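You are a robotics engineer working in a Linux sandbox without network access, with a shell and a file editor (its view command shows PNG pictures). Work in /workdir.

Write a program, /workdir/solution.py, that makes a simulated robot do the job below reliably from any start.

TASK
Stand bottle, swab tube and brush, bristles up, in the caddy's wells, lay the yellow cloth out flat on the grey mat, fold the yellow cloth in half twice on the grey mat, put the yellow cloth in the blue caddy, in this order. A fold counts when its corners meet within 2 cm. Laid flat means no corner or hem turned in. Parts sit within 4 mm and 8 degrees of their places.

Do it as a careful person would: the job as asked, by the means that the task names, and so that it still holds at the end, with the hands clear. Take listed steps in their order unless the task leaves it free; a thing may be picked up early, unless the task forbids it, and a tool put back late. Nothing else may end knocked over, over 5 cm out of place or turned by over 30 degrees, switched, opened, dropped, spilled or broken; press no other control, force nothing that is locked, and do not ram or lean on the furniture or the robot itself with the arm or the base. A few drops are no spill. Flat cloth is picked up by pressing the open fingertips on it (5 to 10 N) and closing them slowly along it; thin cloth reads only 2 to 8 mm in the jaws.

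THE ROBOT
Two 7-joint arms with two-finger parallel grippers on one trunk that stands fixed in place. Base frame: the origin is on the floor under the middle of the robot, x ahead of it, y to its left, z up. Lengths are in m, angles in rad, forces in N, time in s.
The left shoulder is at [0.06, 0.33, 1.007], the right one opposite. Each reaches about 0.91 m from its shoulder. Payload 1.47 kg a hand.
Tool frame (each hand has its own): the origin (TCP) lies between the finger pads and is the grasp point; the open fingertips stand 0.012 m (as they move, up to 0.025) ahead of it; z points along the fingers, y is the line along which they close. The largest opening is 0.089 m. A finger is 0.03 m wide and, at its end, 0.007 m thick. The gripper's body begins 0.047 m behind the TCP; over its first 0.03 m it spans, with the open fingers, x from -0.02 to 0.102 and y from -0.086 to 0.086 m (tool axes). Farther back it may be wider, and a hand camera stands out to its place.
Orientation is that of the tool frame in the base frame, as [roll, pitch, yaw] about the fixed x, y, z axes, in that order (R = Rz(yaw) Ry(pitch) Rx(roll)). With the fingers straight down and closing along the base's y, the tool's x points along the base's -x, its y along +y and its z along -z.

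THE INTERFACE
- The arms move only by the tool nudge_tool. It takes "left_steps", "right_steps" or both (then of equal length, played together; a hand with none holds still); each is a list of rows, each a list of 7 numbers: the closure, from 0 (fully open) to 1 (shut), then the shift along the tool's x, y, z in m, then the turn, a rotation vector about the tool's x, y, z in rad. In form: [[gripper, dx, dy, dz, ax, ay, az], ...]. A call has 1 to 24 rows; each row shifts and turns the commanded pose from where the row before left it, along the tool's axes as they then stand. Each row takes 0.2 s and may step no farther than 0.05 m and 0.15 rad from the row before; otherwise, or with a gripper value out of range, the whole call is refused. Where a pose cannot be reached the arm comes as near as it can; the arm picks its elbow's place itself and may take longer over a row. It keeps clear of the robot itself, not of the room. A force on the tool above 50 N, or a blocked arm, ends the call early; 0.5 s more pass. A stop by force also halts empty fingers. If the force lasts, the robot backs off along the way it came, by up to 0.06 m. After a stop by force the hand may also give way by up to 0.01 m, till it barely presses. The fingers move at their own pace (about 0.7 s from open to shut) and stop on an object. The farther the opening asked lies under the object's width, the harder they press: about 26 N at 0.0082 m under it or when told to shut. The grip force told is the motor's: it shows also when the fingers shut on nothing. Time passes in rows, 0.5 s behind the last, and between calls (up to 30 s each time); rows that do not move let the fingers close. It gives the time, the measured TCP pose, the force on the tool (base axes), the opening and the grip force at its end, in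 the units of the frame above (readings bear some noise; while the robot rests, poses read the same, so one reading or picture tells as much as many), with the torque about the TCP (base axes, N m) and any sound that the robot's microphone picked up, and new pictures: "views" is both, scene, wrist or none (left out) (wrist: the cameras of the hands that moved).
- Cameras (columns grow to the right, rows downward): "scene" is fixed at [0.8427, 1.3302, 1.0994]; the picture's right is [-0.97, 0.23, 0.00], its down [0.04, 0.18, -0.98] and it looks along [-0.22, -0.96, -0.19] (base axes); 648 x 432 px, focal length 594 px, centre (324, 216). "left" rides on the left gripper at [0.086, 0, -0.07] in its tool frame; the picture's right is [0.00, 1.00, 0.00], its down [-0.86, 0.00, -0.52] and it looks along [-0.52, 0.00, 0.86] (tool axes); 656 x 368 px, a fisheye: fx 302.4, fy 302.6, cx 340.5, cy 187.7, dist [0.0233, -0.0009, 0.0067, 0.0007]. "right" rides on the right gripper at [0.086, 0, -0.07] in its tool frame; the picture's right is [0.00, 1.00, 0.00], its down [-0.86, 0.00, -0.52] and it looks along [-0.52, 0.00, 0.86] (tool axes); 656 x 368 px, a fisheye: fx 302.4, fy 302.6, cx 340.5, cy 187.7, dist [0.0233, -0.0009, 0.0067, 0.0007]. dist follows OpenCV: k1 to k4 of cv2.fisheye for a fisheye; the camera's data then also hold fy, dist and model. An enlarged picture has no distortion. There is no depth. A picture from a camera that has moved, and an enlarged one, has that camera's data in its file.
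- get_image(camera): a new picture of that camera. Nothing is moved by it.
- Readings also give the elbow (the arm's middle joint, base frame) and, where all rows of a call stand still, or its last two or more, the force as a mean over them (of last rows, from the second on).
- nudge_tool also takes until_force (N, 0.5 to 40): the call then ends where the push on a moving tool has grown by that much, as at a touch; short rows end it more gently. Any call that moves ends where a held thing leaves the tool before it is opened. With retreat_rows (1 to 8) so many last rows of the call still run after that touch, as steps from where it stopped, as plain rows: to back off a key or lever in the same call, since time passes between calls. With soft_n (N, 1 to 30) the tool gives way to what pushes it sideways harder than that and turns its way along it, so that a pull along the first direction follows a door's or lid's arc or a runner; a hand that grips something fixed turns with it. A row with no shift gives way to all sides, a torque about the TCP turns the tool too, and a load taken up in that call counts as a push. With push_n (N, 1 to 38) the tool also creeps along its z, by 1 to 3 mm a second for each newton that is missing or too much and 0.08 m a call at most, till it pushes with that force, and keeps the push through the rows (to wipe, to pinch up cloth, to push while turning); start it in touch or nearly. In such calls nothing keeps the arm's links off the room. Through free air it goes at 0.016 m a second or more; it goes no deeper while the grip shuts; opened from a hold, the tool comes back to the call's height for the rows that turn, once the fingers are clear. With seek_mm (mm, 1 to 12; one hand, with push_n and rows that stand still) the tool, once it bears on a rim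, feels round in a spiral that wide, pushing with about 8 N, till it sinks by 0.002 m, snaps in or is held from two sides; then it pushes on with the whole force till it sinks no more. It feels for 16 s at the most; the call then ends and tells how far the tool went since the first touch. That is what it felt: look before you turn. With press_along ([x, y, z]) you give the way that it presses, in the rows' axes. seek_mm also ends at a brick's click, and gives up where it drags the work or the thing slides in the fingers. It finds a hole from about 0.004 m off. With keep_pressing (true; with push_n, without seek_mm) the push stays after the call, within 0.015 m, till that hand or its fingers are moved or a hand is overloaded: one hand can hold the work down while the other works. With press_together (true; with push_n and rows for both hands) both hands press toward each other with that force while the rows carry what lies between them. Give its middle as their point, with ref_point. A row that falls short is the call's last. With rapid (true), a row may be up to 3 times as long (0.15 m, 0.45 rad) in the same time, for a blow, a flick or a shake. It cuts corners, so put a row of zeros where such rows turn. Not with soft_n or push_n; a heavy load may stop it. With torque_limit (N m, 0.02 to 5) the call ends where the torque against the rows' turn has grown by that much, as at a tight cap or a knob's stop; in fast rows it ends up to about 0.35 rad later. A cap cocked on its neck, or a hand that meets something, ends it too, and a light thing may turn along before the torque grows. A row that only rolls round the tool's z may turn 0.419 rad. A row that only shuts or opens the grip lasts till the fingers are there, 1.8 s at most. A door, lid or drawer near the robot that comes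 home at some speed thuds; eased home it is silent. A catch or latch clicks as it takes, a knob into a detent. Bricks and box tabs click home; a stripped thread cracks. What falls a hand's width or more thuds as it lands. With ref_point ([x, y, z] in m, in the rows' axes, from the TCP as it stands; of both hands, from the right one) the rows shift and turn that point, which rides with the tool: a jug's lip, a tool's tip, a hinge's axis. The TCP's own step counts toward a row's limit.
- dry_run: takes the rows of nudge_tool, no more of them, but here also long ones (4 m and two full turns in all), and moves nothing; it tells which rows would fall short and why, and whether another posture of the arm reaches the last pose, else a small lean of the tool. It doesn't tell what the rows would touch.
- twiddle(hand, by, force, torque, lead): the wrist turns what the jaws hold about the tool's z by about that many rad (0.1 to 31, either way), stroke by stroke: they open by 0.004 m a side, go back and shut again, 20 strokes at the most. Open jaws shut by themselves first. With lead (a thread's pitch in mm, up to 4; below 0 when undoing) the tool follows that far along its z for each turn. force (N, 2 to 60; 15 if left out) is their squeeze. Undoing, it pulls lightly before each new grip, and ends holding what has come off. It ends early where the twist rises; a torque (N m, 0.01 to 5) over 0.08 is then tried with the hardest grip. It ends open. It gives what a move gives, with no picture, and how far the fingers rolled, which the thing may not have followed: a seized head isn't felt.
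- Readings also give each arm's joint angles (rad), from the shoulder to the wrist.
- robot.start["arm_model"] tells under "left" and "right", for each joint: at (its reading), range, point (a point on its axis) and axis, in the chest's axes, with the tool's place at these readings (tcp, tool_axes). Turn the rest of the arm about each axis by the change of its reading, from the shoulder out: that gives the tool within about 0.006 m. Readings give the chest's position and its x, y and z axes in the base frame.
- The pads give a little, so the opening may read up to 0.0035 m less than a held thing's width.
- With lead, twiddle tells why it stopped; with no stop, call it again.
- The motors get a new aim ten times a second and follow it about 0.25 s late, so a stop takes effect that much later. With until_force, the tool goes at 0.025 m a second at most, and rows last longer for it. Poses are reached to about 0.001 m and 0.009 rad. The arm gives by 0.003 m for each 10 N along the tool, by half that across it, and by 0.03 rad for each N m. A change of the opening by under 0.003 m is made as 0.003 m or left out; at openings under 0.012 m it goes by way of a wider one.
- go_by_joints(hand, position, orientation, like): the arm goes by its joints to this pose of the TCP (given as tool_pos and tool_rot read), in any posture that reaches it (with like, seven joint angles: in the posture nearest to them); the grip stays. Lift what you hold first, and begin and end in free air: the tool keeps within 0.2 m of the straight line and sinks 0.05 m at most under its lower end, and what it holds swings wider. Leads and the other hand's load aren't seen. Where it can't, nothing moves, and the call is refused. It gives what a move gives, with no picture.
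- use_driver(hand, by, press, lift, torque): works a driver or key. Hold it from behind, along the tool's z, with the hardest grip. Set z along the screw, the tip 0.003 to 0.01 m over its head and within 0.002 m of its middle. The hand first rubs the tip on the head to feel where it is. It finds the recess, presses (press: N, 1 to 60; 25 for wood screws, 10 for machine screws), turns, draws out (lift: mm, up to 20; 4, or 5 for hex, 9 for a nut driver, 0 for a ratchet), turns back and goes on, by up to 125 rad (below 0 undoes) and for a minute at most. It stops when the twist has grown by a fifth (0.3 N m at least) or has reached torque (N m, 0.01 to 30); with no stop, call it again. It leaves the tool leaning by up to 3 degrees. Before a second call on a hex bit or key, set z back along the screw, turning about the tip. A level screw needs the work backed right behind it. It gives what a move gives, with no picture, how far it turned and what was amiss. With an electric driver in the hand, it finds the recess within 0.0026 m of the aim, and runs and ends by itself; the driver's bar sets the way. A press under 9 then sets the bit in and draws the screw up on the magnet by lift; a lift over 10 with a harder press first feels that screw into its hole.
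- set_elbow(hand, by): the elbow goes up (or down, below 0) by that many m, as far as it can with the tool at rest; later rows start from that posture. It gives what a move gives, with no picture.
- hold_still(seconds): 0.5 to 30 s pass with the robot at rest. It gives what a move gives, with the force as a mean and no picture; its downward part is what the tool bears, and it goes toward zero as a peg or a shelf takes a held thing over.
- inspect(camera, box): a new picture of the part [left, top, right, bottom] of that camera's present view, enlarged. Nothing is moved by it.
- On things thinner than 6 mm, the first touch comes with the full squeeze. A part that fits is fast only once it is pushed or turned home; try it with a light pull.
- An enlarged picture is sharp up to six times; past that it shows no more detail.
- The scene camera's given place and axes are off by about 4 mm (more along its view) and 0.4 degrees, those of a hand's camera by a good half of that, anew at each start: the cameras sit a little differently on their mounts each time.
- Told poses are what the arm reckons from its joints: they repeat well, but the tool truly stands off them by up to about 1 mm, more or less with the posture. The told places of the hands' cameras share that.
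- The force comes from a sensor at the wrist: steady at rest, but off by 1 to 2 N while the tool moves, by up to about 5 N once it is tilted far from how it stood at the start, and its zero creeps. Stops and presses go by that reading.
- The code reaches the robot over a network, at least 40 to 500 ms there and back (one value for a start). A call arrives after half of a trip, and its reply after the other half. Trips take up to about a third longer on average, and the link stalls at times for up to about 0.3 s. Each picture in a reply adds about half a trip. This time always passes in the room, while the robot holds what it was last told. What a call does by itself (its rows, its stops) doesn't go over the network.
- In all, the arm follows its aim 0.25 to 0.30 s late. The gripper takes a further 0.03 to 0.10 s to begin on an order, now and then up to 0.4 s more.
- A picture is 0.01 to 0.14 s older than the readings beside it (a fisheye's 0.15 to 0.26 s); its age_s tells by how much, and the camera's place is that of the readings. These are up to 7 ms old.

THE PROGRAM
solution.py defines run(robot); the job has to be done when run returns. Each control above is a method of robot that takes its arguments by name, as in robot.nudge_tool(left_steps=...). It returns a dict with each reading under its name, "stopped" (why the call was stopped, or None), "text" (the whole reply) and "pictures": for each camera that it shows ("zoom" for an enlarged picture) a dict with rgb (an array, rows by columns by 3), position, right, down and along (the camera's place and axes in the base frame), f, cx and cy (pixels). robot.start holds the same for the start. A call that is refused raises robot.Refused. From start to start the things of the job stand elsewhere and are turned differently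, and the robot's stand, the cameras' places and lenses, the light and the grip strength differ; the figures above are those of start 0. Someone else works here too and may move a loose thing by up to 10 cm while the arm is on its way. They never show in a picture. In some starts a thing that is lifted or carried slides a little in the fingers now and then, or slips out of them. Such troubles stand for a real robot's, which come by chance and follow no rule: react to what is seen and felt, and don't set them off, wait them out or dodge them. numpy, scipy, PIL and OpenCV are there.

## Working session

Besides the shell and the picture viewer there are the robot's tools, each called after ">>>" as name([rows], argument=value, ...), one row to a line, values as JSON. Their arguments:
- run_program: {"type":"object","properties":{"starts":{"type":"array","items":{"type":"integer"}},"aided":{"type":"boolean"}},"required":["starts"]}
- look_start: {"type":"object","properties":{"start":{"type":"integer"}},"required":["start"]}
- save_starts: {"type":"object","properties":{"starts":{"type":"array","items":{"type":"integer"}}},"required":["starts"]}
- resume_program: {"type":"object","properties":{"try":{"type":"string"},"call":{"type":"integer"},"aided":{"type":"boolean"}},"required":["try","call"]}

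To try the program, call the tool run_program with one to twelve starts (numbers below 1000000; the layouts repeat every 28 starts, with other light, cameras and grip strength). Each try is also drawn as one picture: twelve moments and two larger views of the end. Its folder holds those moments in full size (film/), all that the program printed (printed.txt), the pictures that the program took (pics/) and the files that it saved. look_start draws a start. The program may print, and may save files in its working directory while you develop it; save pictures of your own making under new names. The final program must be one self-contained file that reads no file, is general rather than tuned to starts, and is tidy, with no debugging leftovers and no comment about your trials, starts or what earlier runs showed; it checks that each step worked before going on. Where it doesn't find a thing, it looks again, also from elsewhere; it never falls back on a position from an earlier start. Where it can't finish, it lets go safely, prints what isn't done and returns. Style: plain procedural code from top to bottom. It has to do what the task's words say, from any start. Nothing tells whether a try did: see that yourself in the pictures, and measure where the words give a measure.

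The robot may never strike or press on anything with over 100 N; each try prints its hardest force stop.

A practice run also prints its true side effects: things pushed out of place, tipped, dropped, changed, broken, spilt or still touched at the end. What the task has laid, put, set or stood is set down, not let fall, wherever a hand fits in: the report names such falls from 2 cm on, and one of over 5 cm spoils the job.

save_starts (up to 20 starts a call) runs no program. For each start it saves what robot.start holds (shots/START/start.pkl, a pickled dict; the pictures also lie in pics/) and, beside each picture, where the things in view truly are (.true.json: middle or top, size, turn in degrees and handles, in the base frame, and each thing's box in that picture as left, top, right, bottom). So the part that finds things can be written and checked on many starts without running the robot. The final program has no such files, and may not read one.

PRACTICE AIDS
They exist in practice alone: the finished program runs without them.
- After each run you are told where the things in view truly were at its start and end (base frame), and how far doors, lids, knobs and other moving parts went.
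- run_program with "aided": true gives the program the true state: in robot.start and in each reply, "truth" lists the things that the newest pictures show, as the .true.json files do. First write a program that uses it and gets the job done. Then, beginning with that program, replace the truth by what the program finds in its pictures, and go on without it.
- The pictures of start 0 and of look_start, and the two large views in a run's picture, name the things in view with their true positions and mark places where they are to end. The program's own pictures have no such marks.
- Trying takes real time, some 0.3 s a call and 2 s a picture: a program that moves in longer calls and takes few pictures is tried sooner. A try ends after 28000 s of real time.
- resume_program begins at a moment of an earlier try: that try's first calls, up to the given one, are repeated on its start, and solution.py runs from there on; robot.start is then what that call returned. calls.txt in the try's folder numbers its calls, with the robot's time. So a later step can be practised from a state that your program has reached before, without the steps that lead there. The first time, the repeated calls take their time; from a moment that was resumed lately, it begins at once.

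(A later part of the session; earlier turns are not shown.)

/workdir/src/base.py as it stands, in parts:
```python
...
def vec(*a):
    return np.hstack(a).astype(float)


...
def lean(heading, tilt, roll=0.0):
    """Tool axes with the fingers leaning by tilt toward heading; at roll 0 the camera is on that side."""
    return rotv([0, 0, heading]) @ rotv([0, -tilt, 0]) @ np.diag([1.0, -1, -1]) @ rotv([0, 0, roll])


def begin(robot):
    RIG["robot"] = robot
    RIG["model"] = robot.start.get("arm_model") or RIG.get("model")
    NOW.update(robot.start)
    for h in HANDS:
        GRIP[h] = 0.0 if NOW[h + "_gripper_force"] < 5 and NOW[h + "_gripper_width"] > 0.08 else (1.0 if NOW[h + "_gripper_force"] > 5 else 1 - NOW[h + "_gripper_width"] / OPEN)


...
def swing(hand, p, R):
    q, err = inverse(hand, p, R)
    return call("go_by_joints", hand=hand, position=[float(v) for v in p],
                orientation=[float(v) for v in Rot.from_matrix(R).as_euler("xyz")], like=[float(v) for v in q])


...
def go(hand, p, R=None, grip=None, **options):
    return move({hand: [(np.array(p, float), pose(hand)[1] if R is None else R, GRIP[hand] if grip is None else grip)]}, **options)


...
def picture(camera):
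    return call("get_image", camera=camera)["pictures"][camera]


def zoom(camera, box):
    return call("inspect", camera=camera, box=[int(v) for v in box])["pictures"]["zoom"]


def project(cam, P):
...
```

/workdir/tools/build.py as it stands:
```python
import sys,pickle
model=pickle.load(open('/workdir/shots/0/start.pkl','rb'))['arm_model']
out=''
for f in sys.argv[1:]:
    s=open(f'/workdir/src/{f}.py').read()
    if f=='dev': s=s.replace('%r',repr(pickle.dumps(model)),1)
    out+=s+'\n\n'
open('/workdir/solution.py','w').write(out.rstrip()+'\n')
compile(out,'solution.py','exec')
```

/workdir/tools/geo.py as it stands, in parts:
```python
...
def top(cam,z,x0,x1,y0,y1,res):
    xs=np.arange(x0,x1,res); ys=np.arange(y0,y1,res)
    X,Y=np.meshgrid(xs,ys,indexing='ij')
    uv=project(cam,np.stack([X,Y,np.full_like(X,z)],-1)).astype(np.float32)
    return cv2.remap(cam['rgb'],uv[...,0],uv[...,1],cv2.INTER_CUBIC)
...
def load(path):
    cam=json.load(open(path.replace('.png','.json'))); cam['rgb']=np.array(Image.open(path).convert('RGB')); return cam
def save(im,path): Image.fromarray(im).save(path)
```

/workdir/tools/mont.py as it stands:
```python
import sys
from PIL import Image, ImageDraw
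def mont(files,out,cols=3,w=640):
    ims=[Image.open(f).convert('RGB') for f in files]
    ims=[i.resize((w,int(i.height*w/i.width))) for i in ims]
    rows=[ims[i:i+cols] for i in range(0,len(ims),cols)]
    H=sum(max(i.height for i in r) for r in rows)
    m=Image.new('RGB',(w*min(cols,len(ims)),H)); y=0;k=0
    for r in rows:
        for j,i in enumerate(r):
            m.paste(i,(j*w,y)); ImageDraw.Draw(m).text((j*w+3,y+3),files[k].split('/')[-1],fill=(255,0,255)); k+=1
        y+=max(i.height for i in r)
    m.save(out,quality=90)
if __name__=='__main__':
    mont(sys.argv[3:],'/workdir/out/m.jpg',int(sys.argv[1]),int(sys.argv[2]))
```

View /workdir/out/m.jpg

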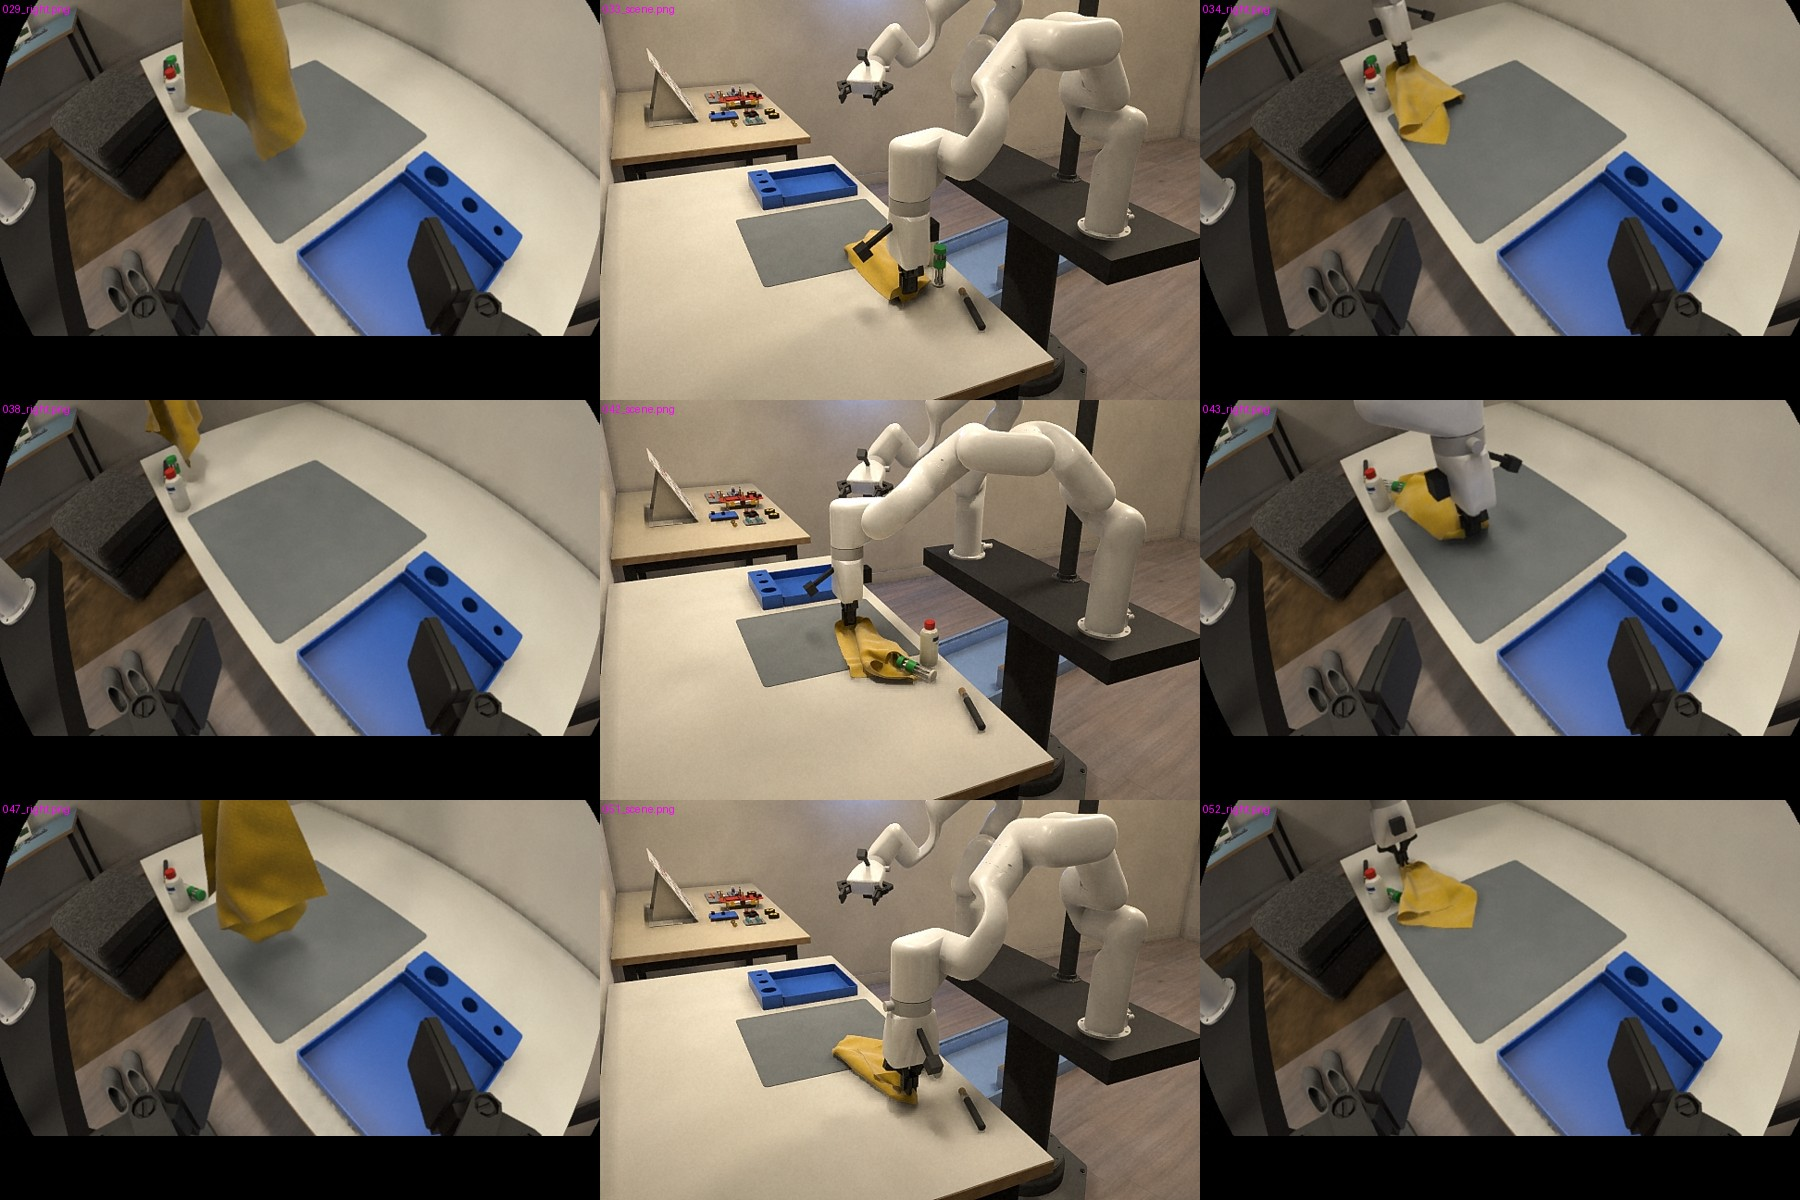

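```bash
cd /workdir; cat > src/e4.py <<'E'
def hover_cam(h,xy,z,heading,tilt=0.54):
    R=lean(heading,tilt); return vec(xy,z)-R@vec(0.086,0,-0.07),R
def run(robot):
    begin(robot)
    t0=_tm.time()
    T={t['name'].split()[-1]:t for t in robot.start['truth']}
    swing('right',*hover_cam('right',(0.62,-0.1),1.12,0)); picture('right')
    swing('left',*hover_cam('left',(0.60,0.42),1.12,0)); picture('left')
    cy=T['mat']['top'][1]-0.32
    for hd in (-0.9,0,0.9):
        go('right',*hover_cam('right',(0.783,cy),0.95,hd),rest=1); picture('right')
    for n in ('bottle','tube','brush'):
        go('left',*hover_cam('left',T[n]['centre'][:2],1.0,0),rest=1); picture('left')
    cam=robot.start['pictures']['scene']
    for n in ('bottle','tube'):
        u,v=project(cam,T[n]['centre']); zoom('scene',[u-50,v-50,u+50,v+50])
    print(_tm.time()-t0)
E
python3 tools/build.py base dev e4
```

```text
(no output)
```

>>> run_program(starts=[10,25,4,2], aided=true)

```text
start 10: the program ran to its end; ended at 29 s after 18 calls; force stops 0; side effects: none; picture: runs/007_start10/film.png
truly, at the start (base frame, m): flux cleaner bottle middle [0.585, 0.326, 0.79], turned -139.0 degrees; swab tube middle [0.52, 0.325, 0.784], turned -142.0 degrees; flux brush middle [0.531, 0.466, 0.747], turned -180.0 degrees; yellow cloth middle [0.758, 0.416, 0.758], its own corners [[0.783, 0.445, 0.743], [0.829, 0.37, 0.741], [0.82, 0.353, 0.776], [0.625, 0.468, 0.741]], 31% lying open; grey mat top [0.71, 0.08, 0.742], turned -90.0 degrees; blue caddy top [0.647, -0.24, 0.744], turned -90.0 degrees; blue caddy middle [0.675, -0.24, 0.76], turned -90.0 degrees
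truly, at the end (base frame, m): flux cleaner bottle middle [0.585, 0.326, 0.79], turned -139.0 degrees; swab tube middle [0.52, 0.325, 0.784], turned -142.0 degrees; flux brush middle [0.531, 0.466, 0.747], turned -180.0 degrees; yellow cloth middle [0.758, 0.416, 0.758], its own corners [[0.783, 0.445, 0.743], [0.829, 0.37, 0.741], [0.82, 0.353, 0.776], [0.625, 0.468, 0.741]], 31% lying open; grey mat top [0.71, 0.08, 0.742], turned -90.0 degrees; blue caddy top [0.647, -0.24, 0.744], turned -90.0 degrees; blue caddy middle [0.675, -0.24, 0.76], turned -90.0 degrees
43.341034173965454

start 25: the program ran to its end; ended at 24 s after 18 calls; force stops 0; side effects: none; picture: runs/007_start25/film.png
truly, at the start (base frame, m): flux cleaner bottle middle [0.532, 0.28, 0.791], turned 68.0 degrees; swab tube middle [0.58, 0.344, 0.784], turned 62.0 degrees; flux brush middle [0.567, 0.467, 0.747], turned 174.0 degrees; yellow cloth middle [0.749, 0.443, 0.756], its own corners [[0.778, 0.458, 0.743], [0.824, 0.393, 0.749], [0.794, 0.364, 0.777], [0.623, 0.519, 0.741]], 33% lying open; grey mat top [0.71, 0.08, 0.742], turned -90.0 degrees; blue caddy top [0.647, -0.24, 0.744], turned -90.0 degrees; blue caddy middle [0.675, -0.24, 0.76], turned -90.0 degrees
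truly, at the end (base frame, m): flux cleaner bottle middle [0.532, 0.28, 0.791], turned 68.0 degrees; swab tube middle [0.58, 0.344, 0.784], turned 62.0 degrees; flux brush middle [0.567, 0.467, 0.747], turned 174.0 degrees; yellow cloth middle [0.749, 0.443, 0.756], its own corners [[0.778, 0.458, 0.743], [0.824, 0.393, 0.749], [0.794, 0.364, 0.777], [0.623, 0.519, 0.741]], 33% lying open; grey mat top [0.71, 0.08, 0.742], turned -90.0 degrees; blue caddy top [0.647, -0.24, 0.744], turned -90.0 degrees; blue caddy middle [0.675, -0.24, 0.76], turned -90.0 degrees
38.95344519615173

start 4: the program ran to its end; ended at 21 s after 18 calls; force stops 0; side effects: none; picture: runs/007_start4/film.png
truly, at the start (base frame, m): flux cleaner bottle middle [0.729, 0.504, 0.79], turned -151.0 degrees; swab tube middle [0.619, 0.492, 0.784], turned -99.0 degrees; flux brush middle [0.56, 0.463, 0.747], turned -179.0 degrees; yellow cloth middle [0.768, 0.396, 0.759], its own corners [[0.775, 0.434, 0.741], [0.858, 0.356, 0.741], [0.829, 0.346, 0.753], [0.631, 0.418, 0.741]], 32% lying open; grey mat top [0.71, 0.08, 0.742], turned -90.0 degrees; blue caddy top [0.647, -0.24, 0.744], turned -90.0 degrees; blue caddy middle [0.675, -0.24, 0.76], turned -90.0 degrees
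truly, at the end (base frame, m): flux cleaner bottle middle [0.729, 0.504, 0.79], turned -151.0 degrees; swab tube middle [0.619, 0.492, 0.784], turned -99.0 degrees; flux brush middle [0.56, 0.463, 0.747], turned -179.0 degrees; yellow cloth middle [0.768, 0.396, 0.759], its own corners [[0.775, 0.434, 0.741], [0.858, 0.356, 0.741], [0.829, 0.346, 0.753], [0.631, 0.418, 0.741]], 32% lying open; grey mat top [0.71, 0.08, 0.742], turned -90.0 degrees; blue caddy top [0.647, -0.24, 0.744], turned -90.0 degrees; blue caddy middle [0.675, -0.24, 0.76], turned -90.0 degrees
36.35148239135742

start 2: the program ran to its end; ended at 24 s after 18 calls; force stops 0; side effects: none; picture: runs/007_start2/film.png
truly, at the start (base frame, m): flux cleaner bottle middle [0.576, 0.331, 0.79], turned -107.0 degrees; swab tube middle [0.517, 0.233, 0.784], turned -88.0 degrees; flux brush middle [0.563, 0.466, 0.747], turned 175.0 degrees; yellow cloth middle [0.773, 0.434, 0.76], its own corners [[0.787, 0.468, 0.741], [0.857, 0.396, 0.769], [0.834, 0.377, 0.784], [0.643, 0.454, 0.741]], 28% lying open; grey mat top [0.71, 0.08, 0.742], turned -90.0 degrees; blue caddy top [0.647, -0.24, 0.744], turned -90.0 degrees; blue caddy middle [0.675, -0.24, 0.76], turned -90.0 degrees
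truly, at the end (base frame, m): flux cleaner bottle middle [0.576, 0.331, 0.79], turned -107.0 degrees; swab tube middle [0.517, 0.233, 0.784], turned -88.0 degrees; flux brush middle [0.563, 0.466, 0.747], turned 175.0 degrees; yellow cloth middle [0.773, 0.434, 0.76], its own corners [[0.787, 0.468, 0.741], [0.857, 0.396, 0.769], [0.834, 0.377, 0.784], [0.643, 0.454, 0.741]], 28% lying open; grey mat top [0.71, 0.08, 0.742], turned -90.0 degrees; blue caddy top [0.647, -0.24, 0.744], turned -90.0 degrees; blue caddy middle [0.675, -0.24, 0.76], turned -90.0 degrees
39.25155520439148
```

```bash
cd /workdir; ls runs; R=$(ls -d runs/*start25 | tail -1); python3 tools/mont.py 4 480 $(ls $R/pics/*.png | grep -v /000_)
```

```text
003_start0
004_start7
005_start7
006_start7
007_start10
007_start2
007_start25
007_start4
```

View /workdir/out/m.jpg

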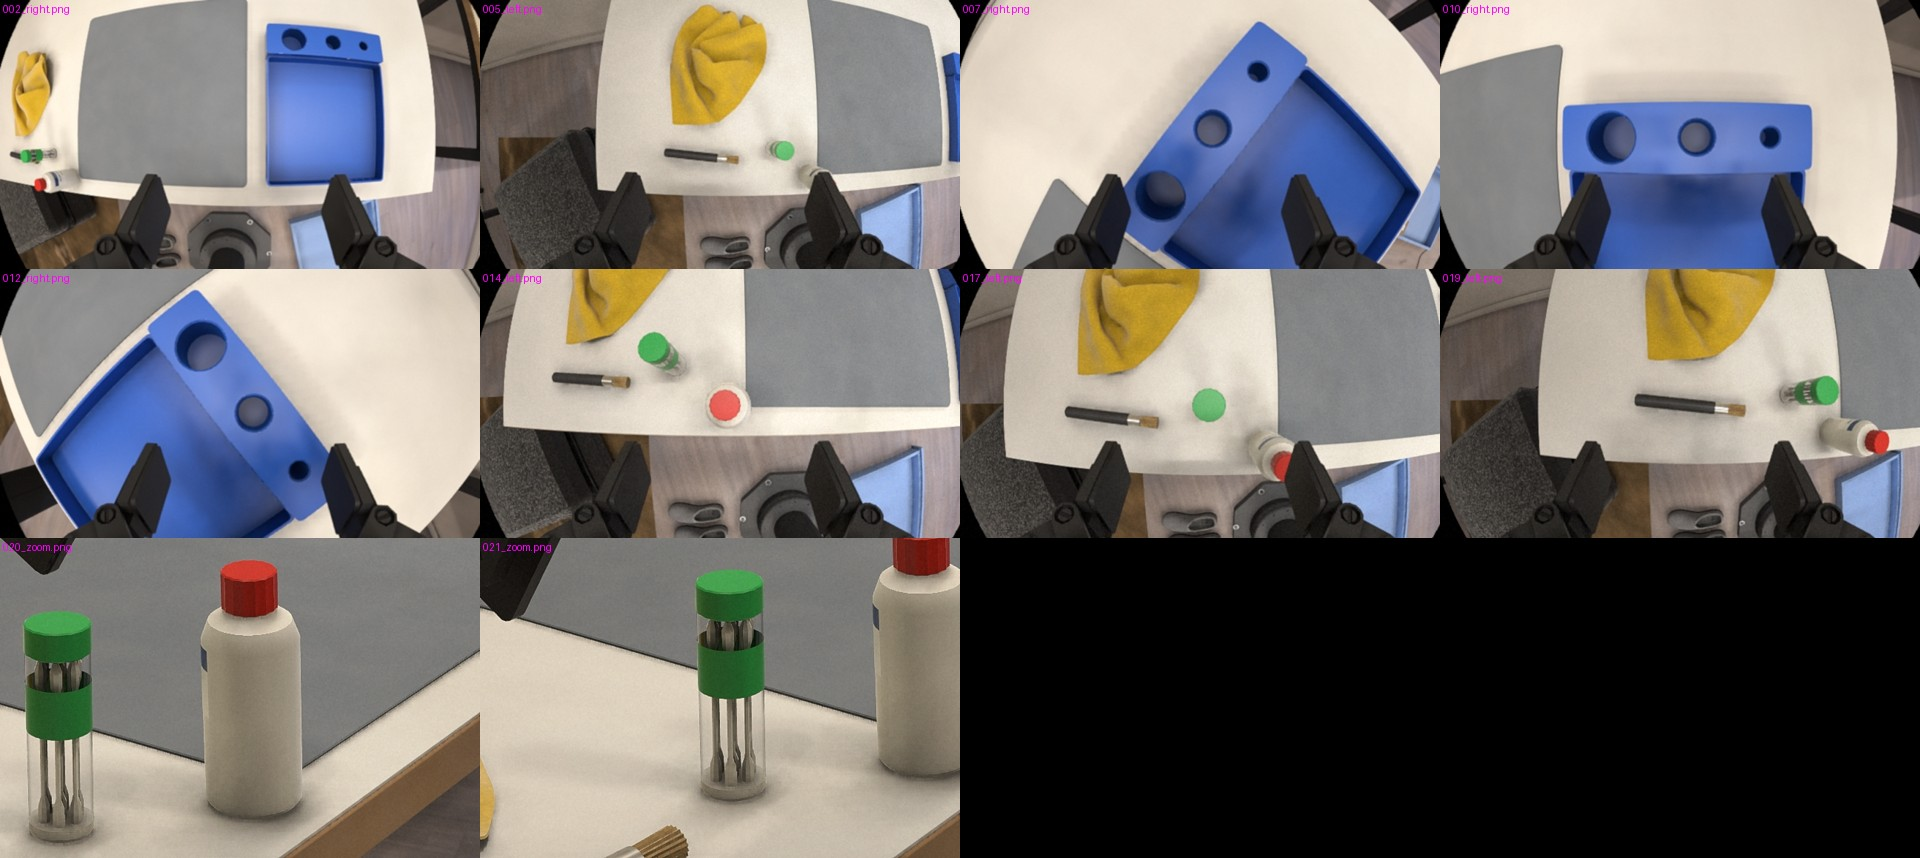

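```bash
cd /workdir; python3 - <<'E'
import sys,glob; sys.path.insert(0,'/workdir/tools')
from geo import *
ims=[]
for s,cy in [(10,-.24),(25,-.24),(4,-.24),(2,-.24)]:
    fs=sorted(glob.glob(f'/workdir/runs/007_start{s}/pics/*_right.png'))[1:]
    ims.append(np.hstack([top(load(f),0.78,0.74,0.83,cy-0.12,cy+0.12,0.0004) for f in fs[1:4]]))
    for f in fs[1:4]:
        cam=load(f); res=0.0002; x0,y0=0.74,cy-0.12
        im=top(cam,0.78,x0,0.83,y0,cy+0.12,res).astype(np.float32)
        g=cv2.GaussianBlur(np.log(im[...,2]+5),(0,0),2)
        from scipy.ndimage import map_coordinates
        from scipy.optimize import minimize
        a=np.linspace(0,2*np.pi,72,endpoint=False)
        out=[]
        for wy,r in [(0.062,0.0215),(-0.008,0.0145),(-0.071,0.009)]:
            def f_(v):
                c=lambda rr: map_coordinates(g,[(v[0]/1e3+rr*np.cos(a)-x0)/res,(v[1]/1e3+rr*np.sin(a)-y0)/res],order=1)
                return np.mean(c(v[2]/1e3-0.0005)-c(v[2]/1e3+0.0005))
            best=min(([783+dx,(cy+wy)*1e3+dy,r*1e3] for dx in range(-6,7) for dy in range(-6,7)),key=f_)
            o=minimize(f_,best,method='Nelder-Mead',options=dict(initial_simplex=np.array(best)+np.vstack([np.zeros(3),0.5*np.eye(3)])))
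            out.append(np.round(o.x-[0,cy*1e3,0],1))
        print(s,*out)
save(np.vstack(ims),'/workdir/out/t.png')
E
```

```text
10 [781.3  61.5  21.5] [782.2  -8.4  14.6] [782.2 -70.4   8.2]
10 [782.9  62.2  21.5] [782.6  -8.   14.6] [783.7 -69.4   8.3]
10 [783.5  64.   21.5] [783.4  -7.8  14.8] [784.1 -68.2   8.2]
25 [784.6  62.2  20.5] [784.3  -5.9  13.9] [784.8 -64.8   7.8]
25 [782.8  63.1  20.6] [782.9  -5.4  14.6] [782.7 -64.1   7.9]
25 [781.3  61.7  20.6] [780.6  -6.5  13.9] [781.1 -65.9   7.7]
4 [784.3  59.4  20.3] [784.6  -8.   13.7] [784.5 -67.1   7.9]
4 [783.5  57.9  20.5] [783.4  -9.1  13.8] [783.4 -68.    7.9]
4 [782.2  59.4  20.4] [781.8  -7.9  13.7] [782.3 -66.9   7.7]
2 [783.8  65.1  21.1] [783.4  -4.8  14.4] [784.3 -64.6   8.2]
2 [781.1  64.1  21. ] [780.4  -5.3  14.3] [781.2 -65.1   8.1]
2 [779.5  61.8  20.9] [779.2  -7.   14.1] [779.5 -67.6   7.9]
```

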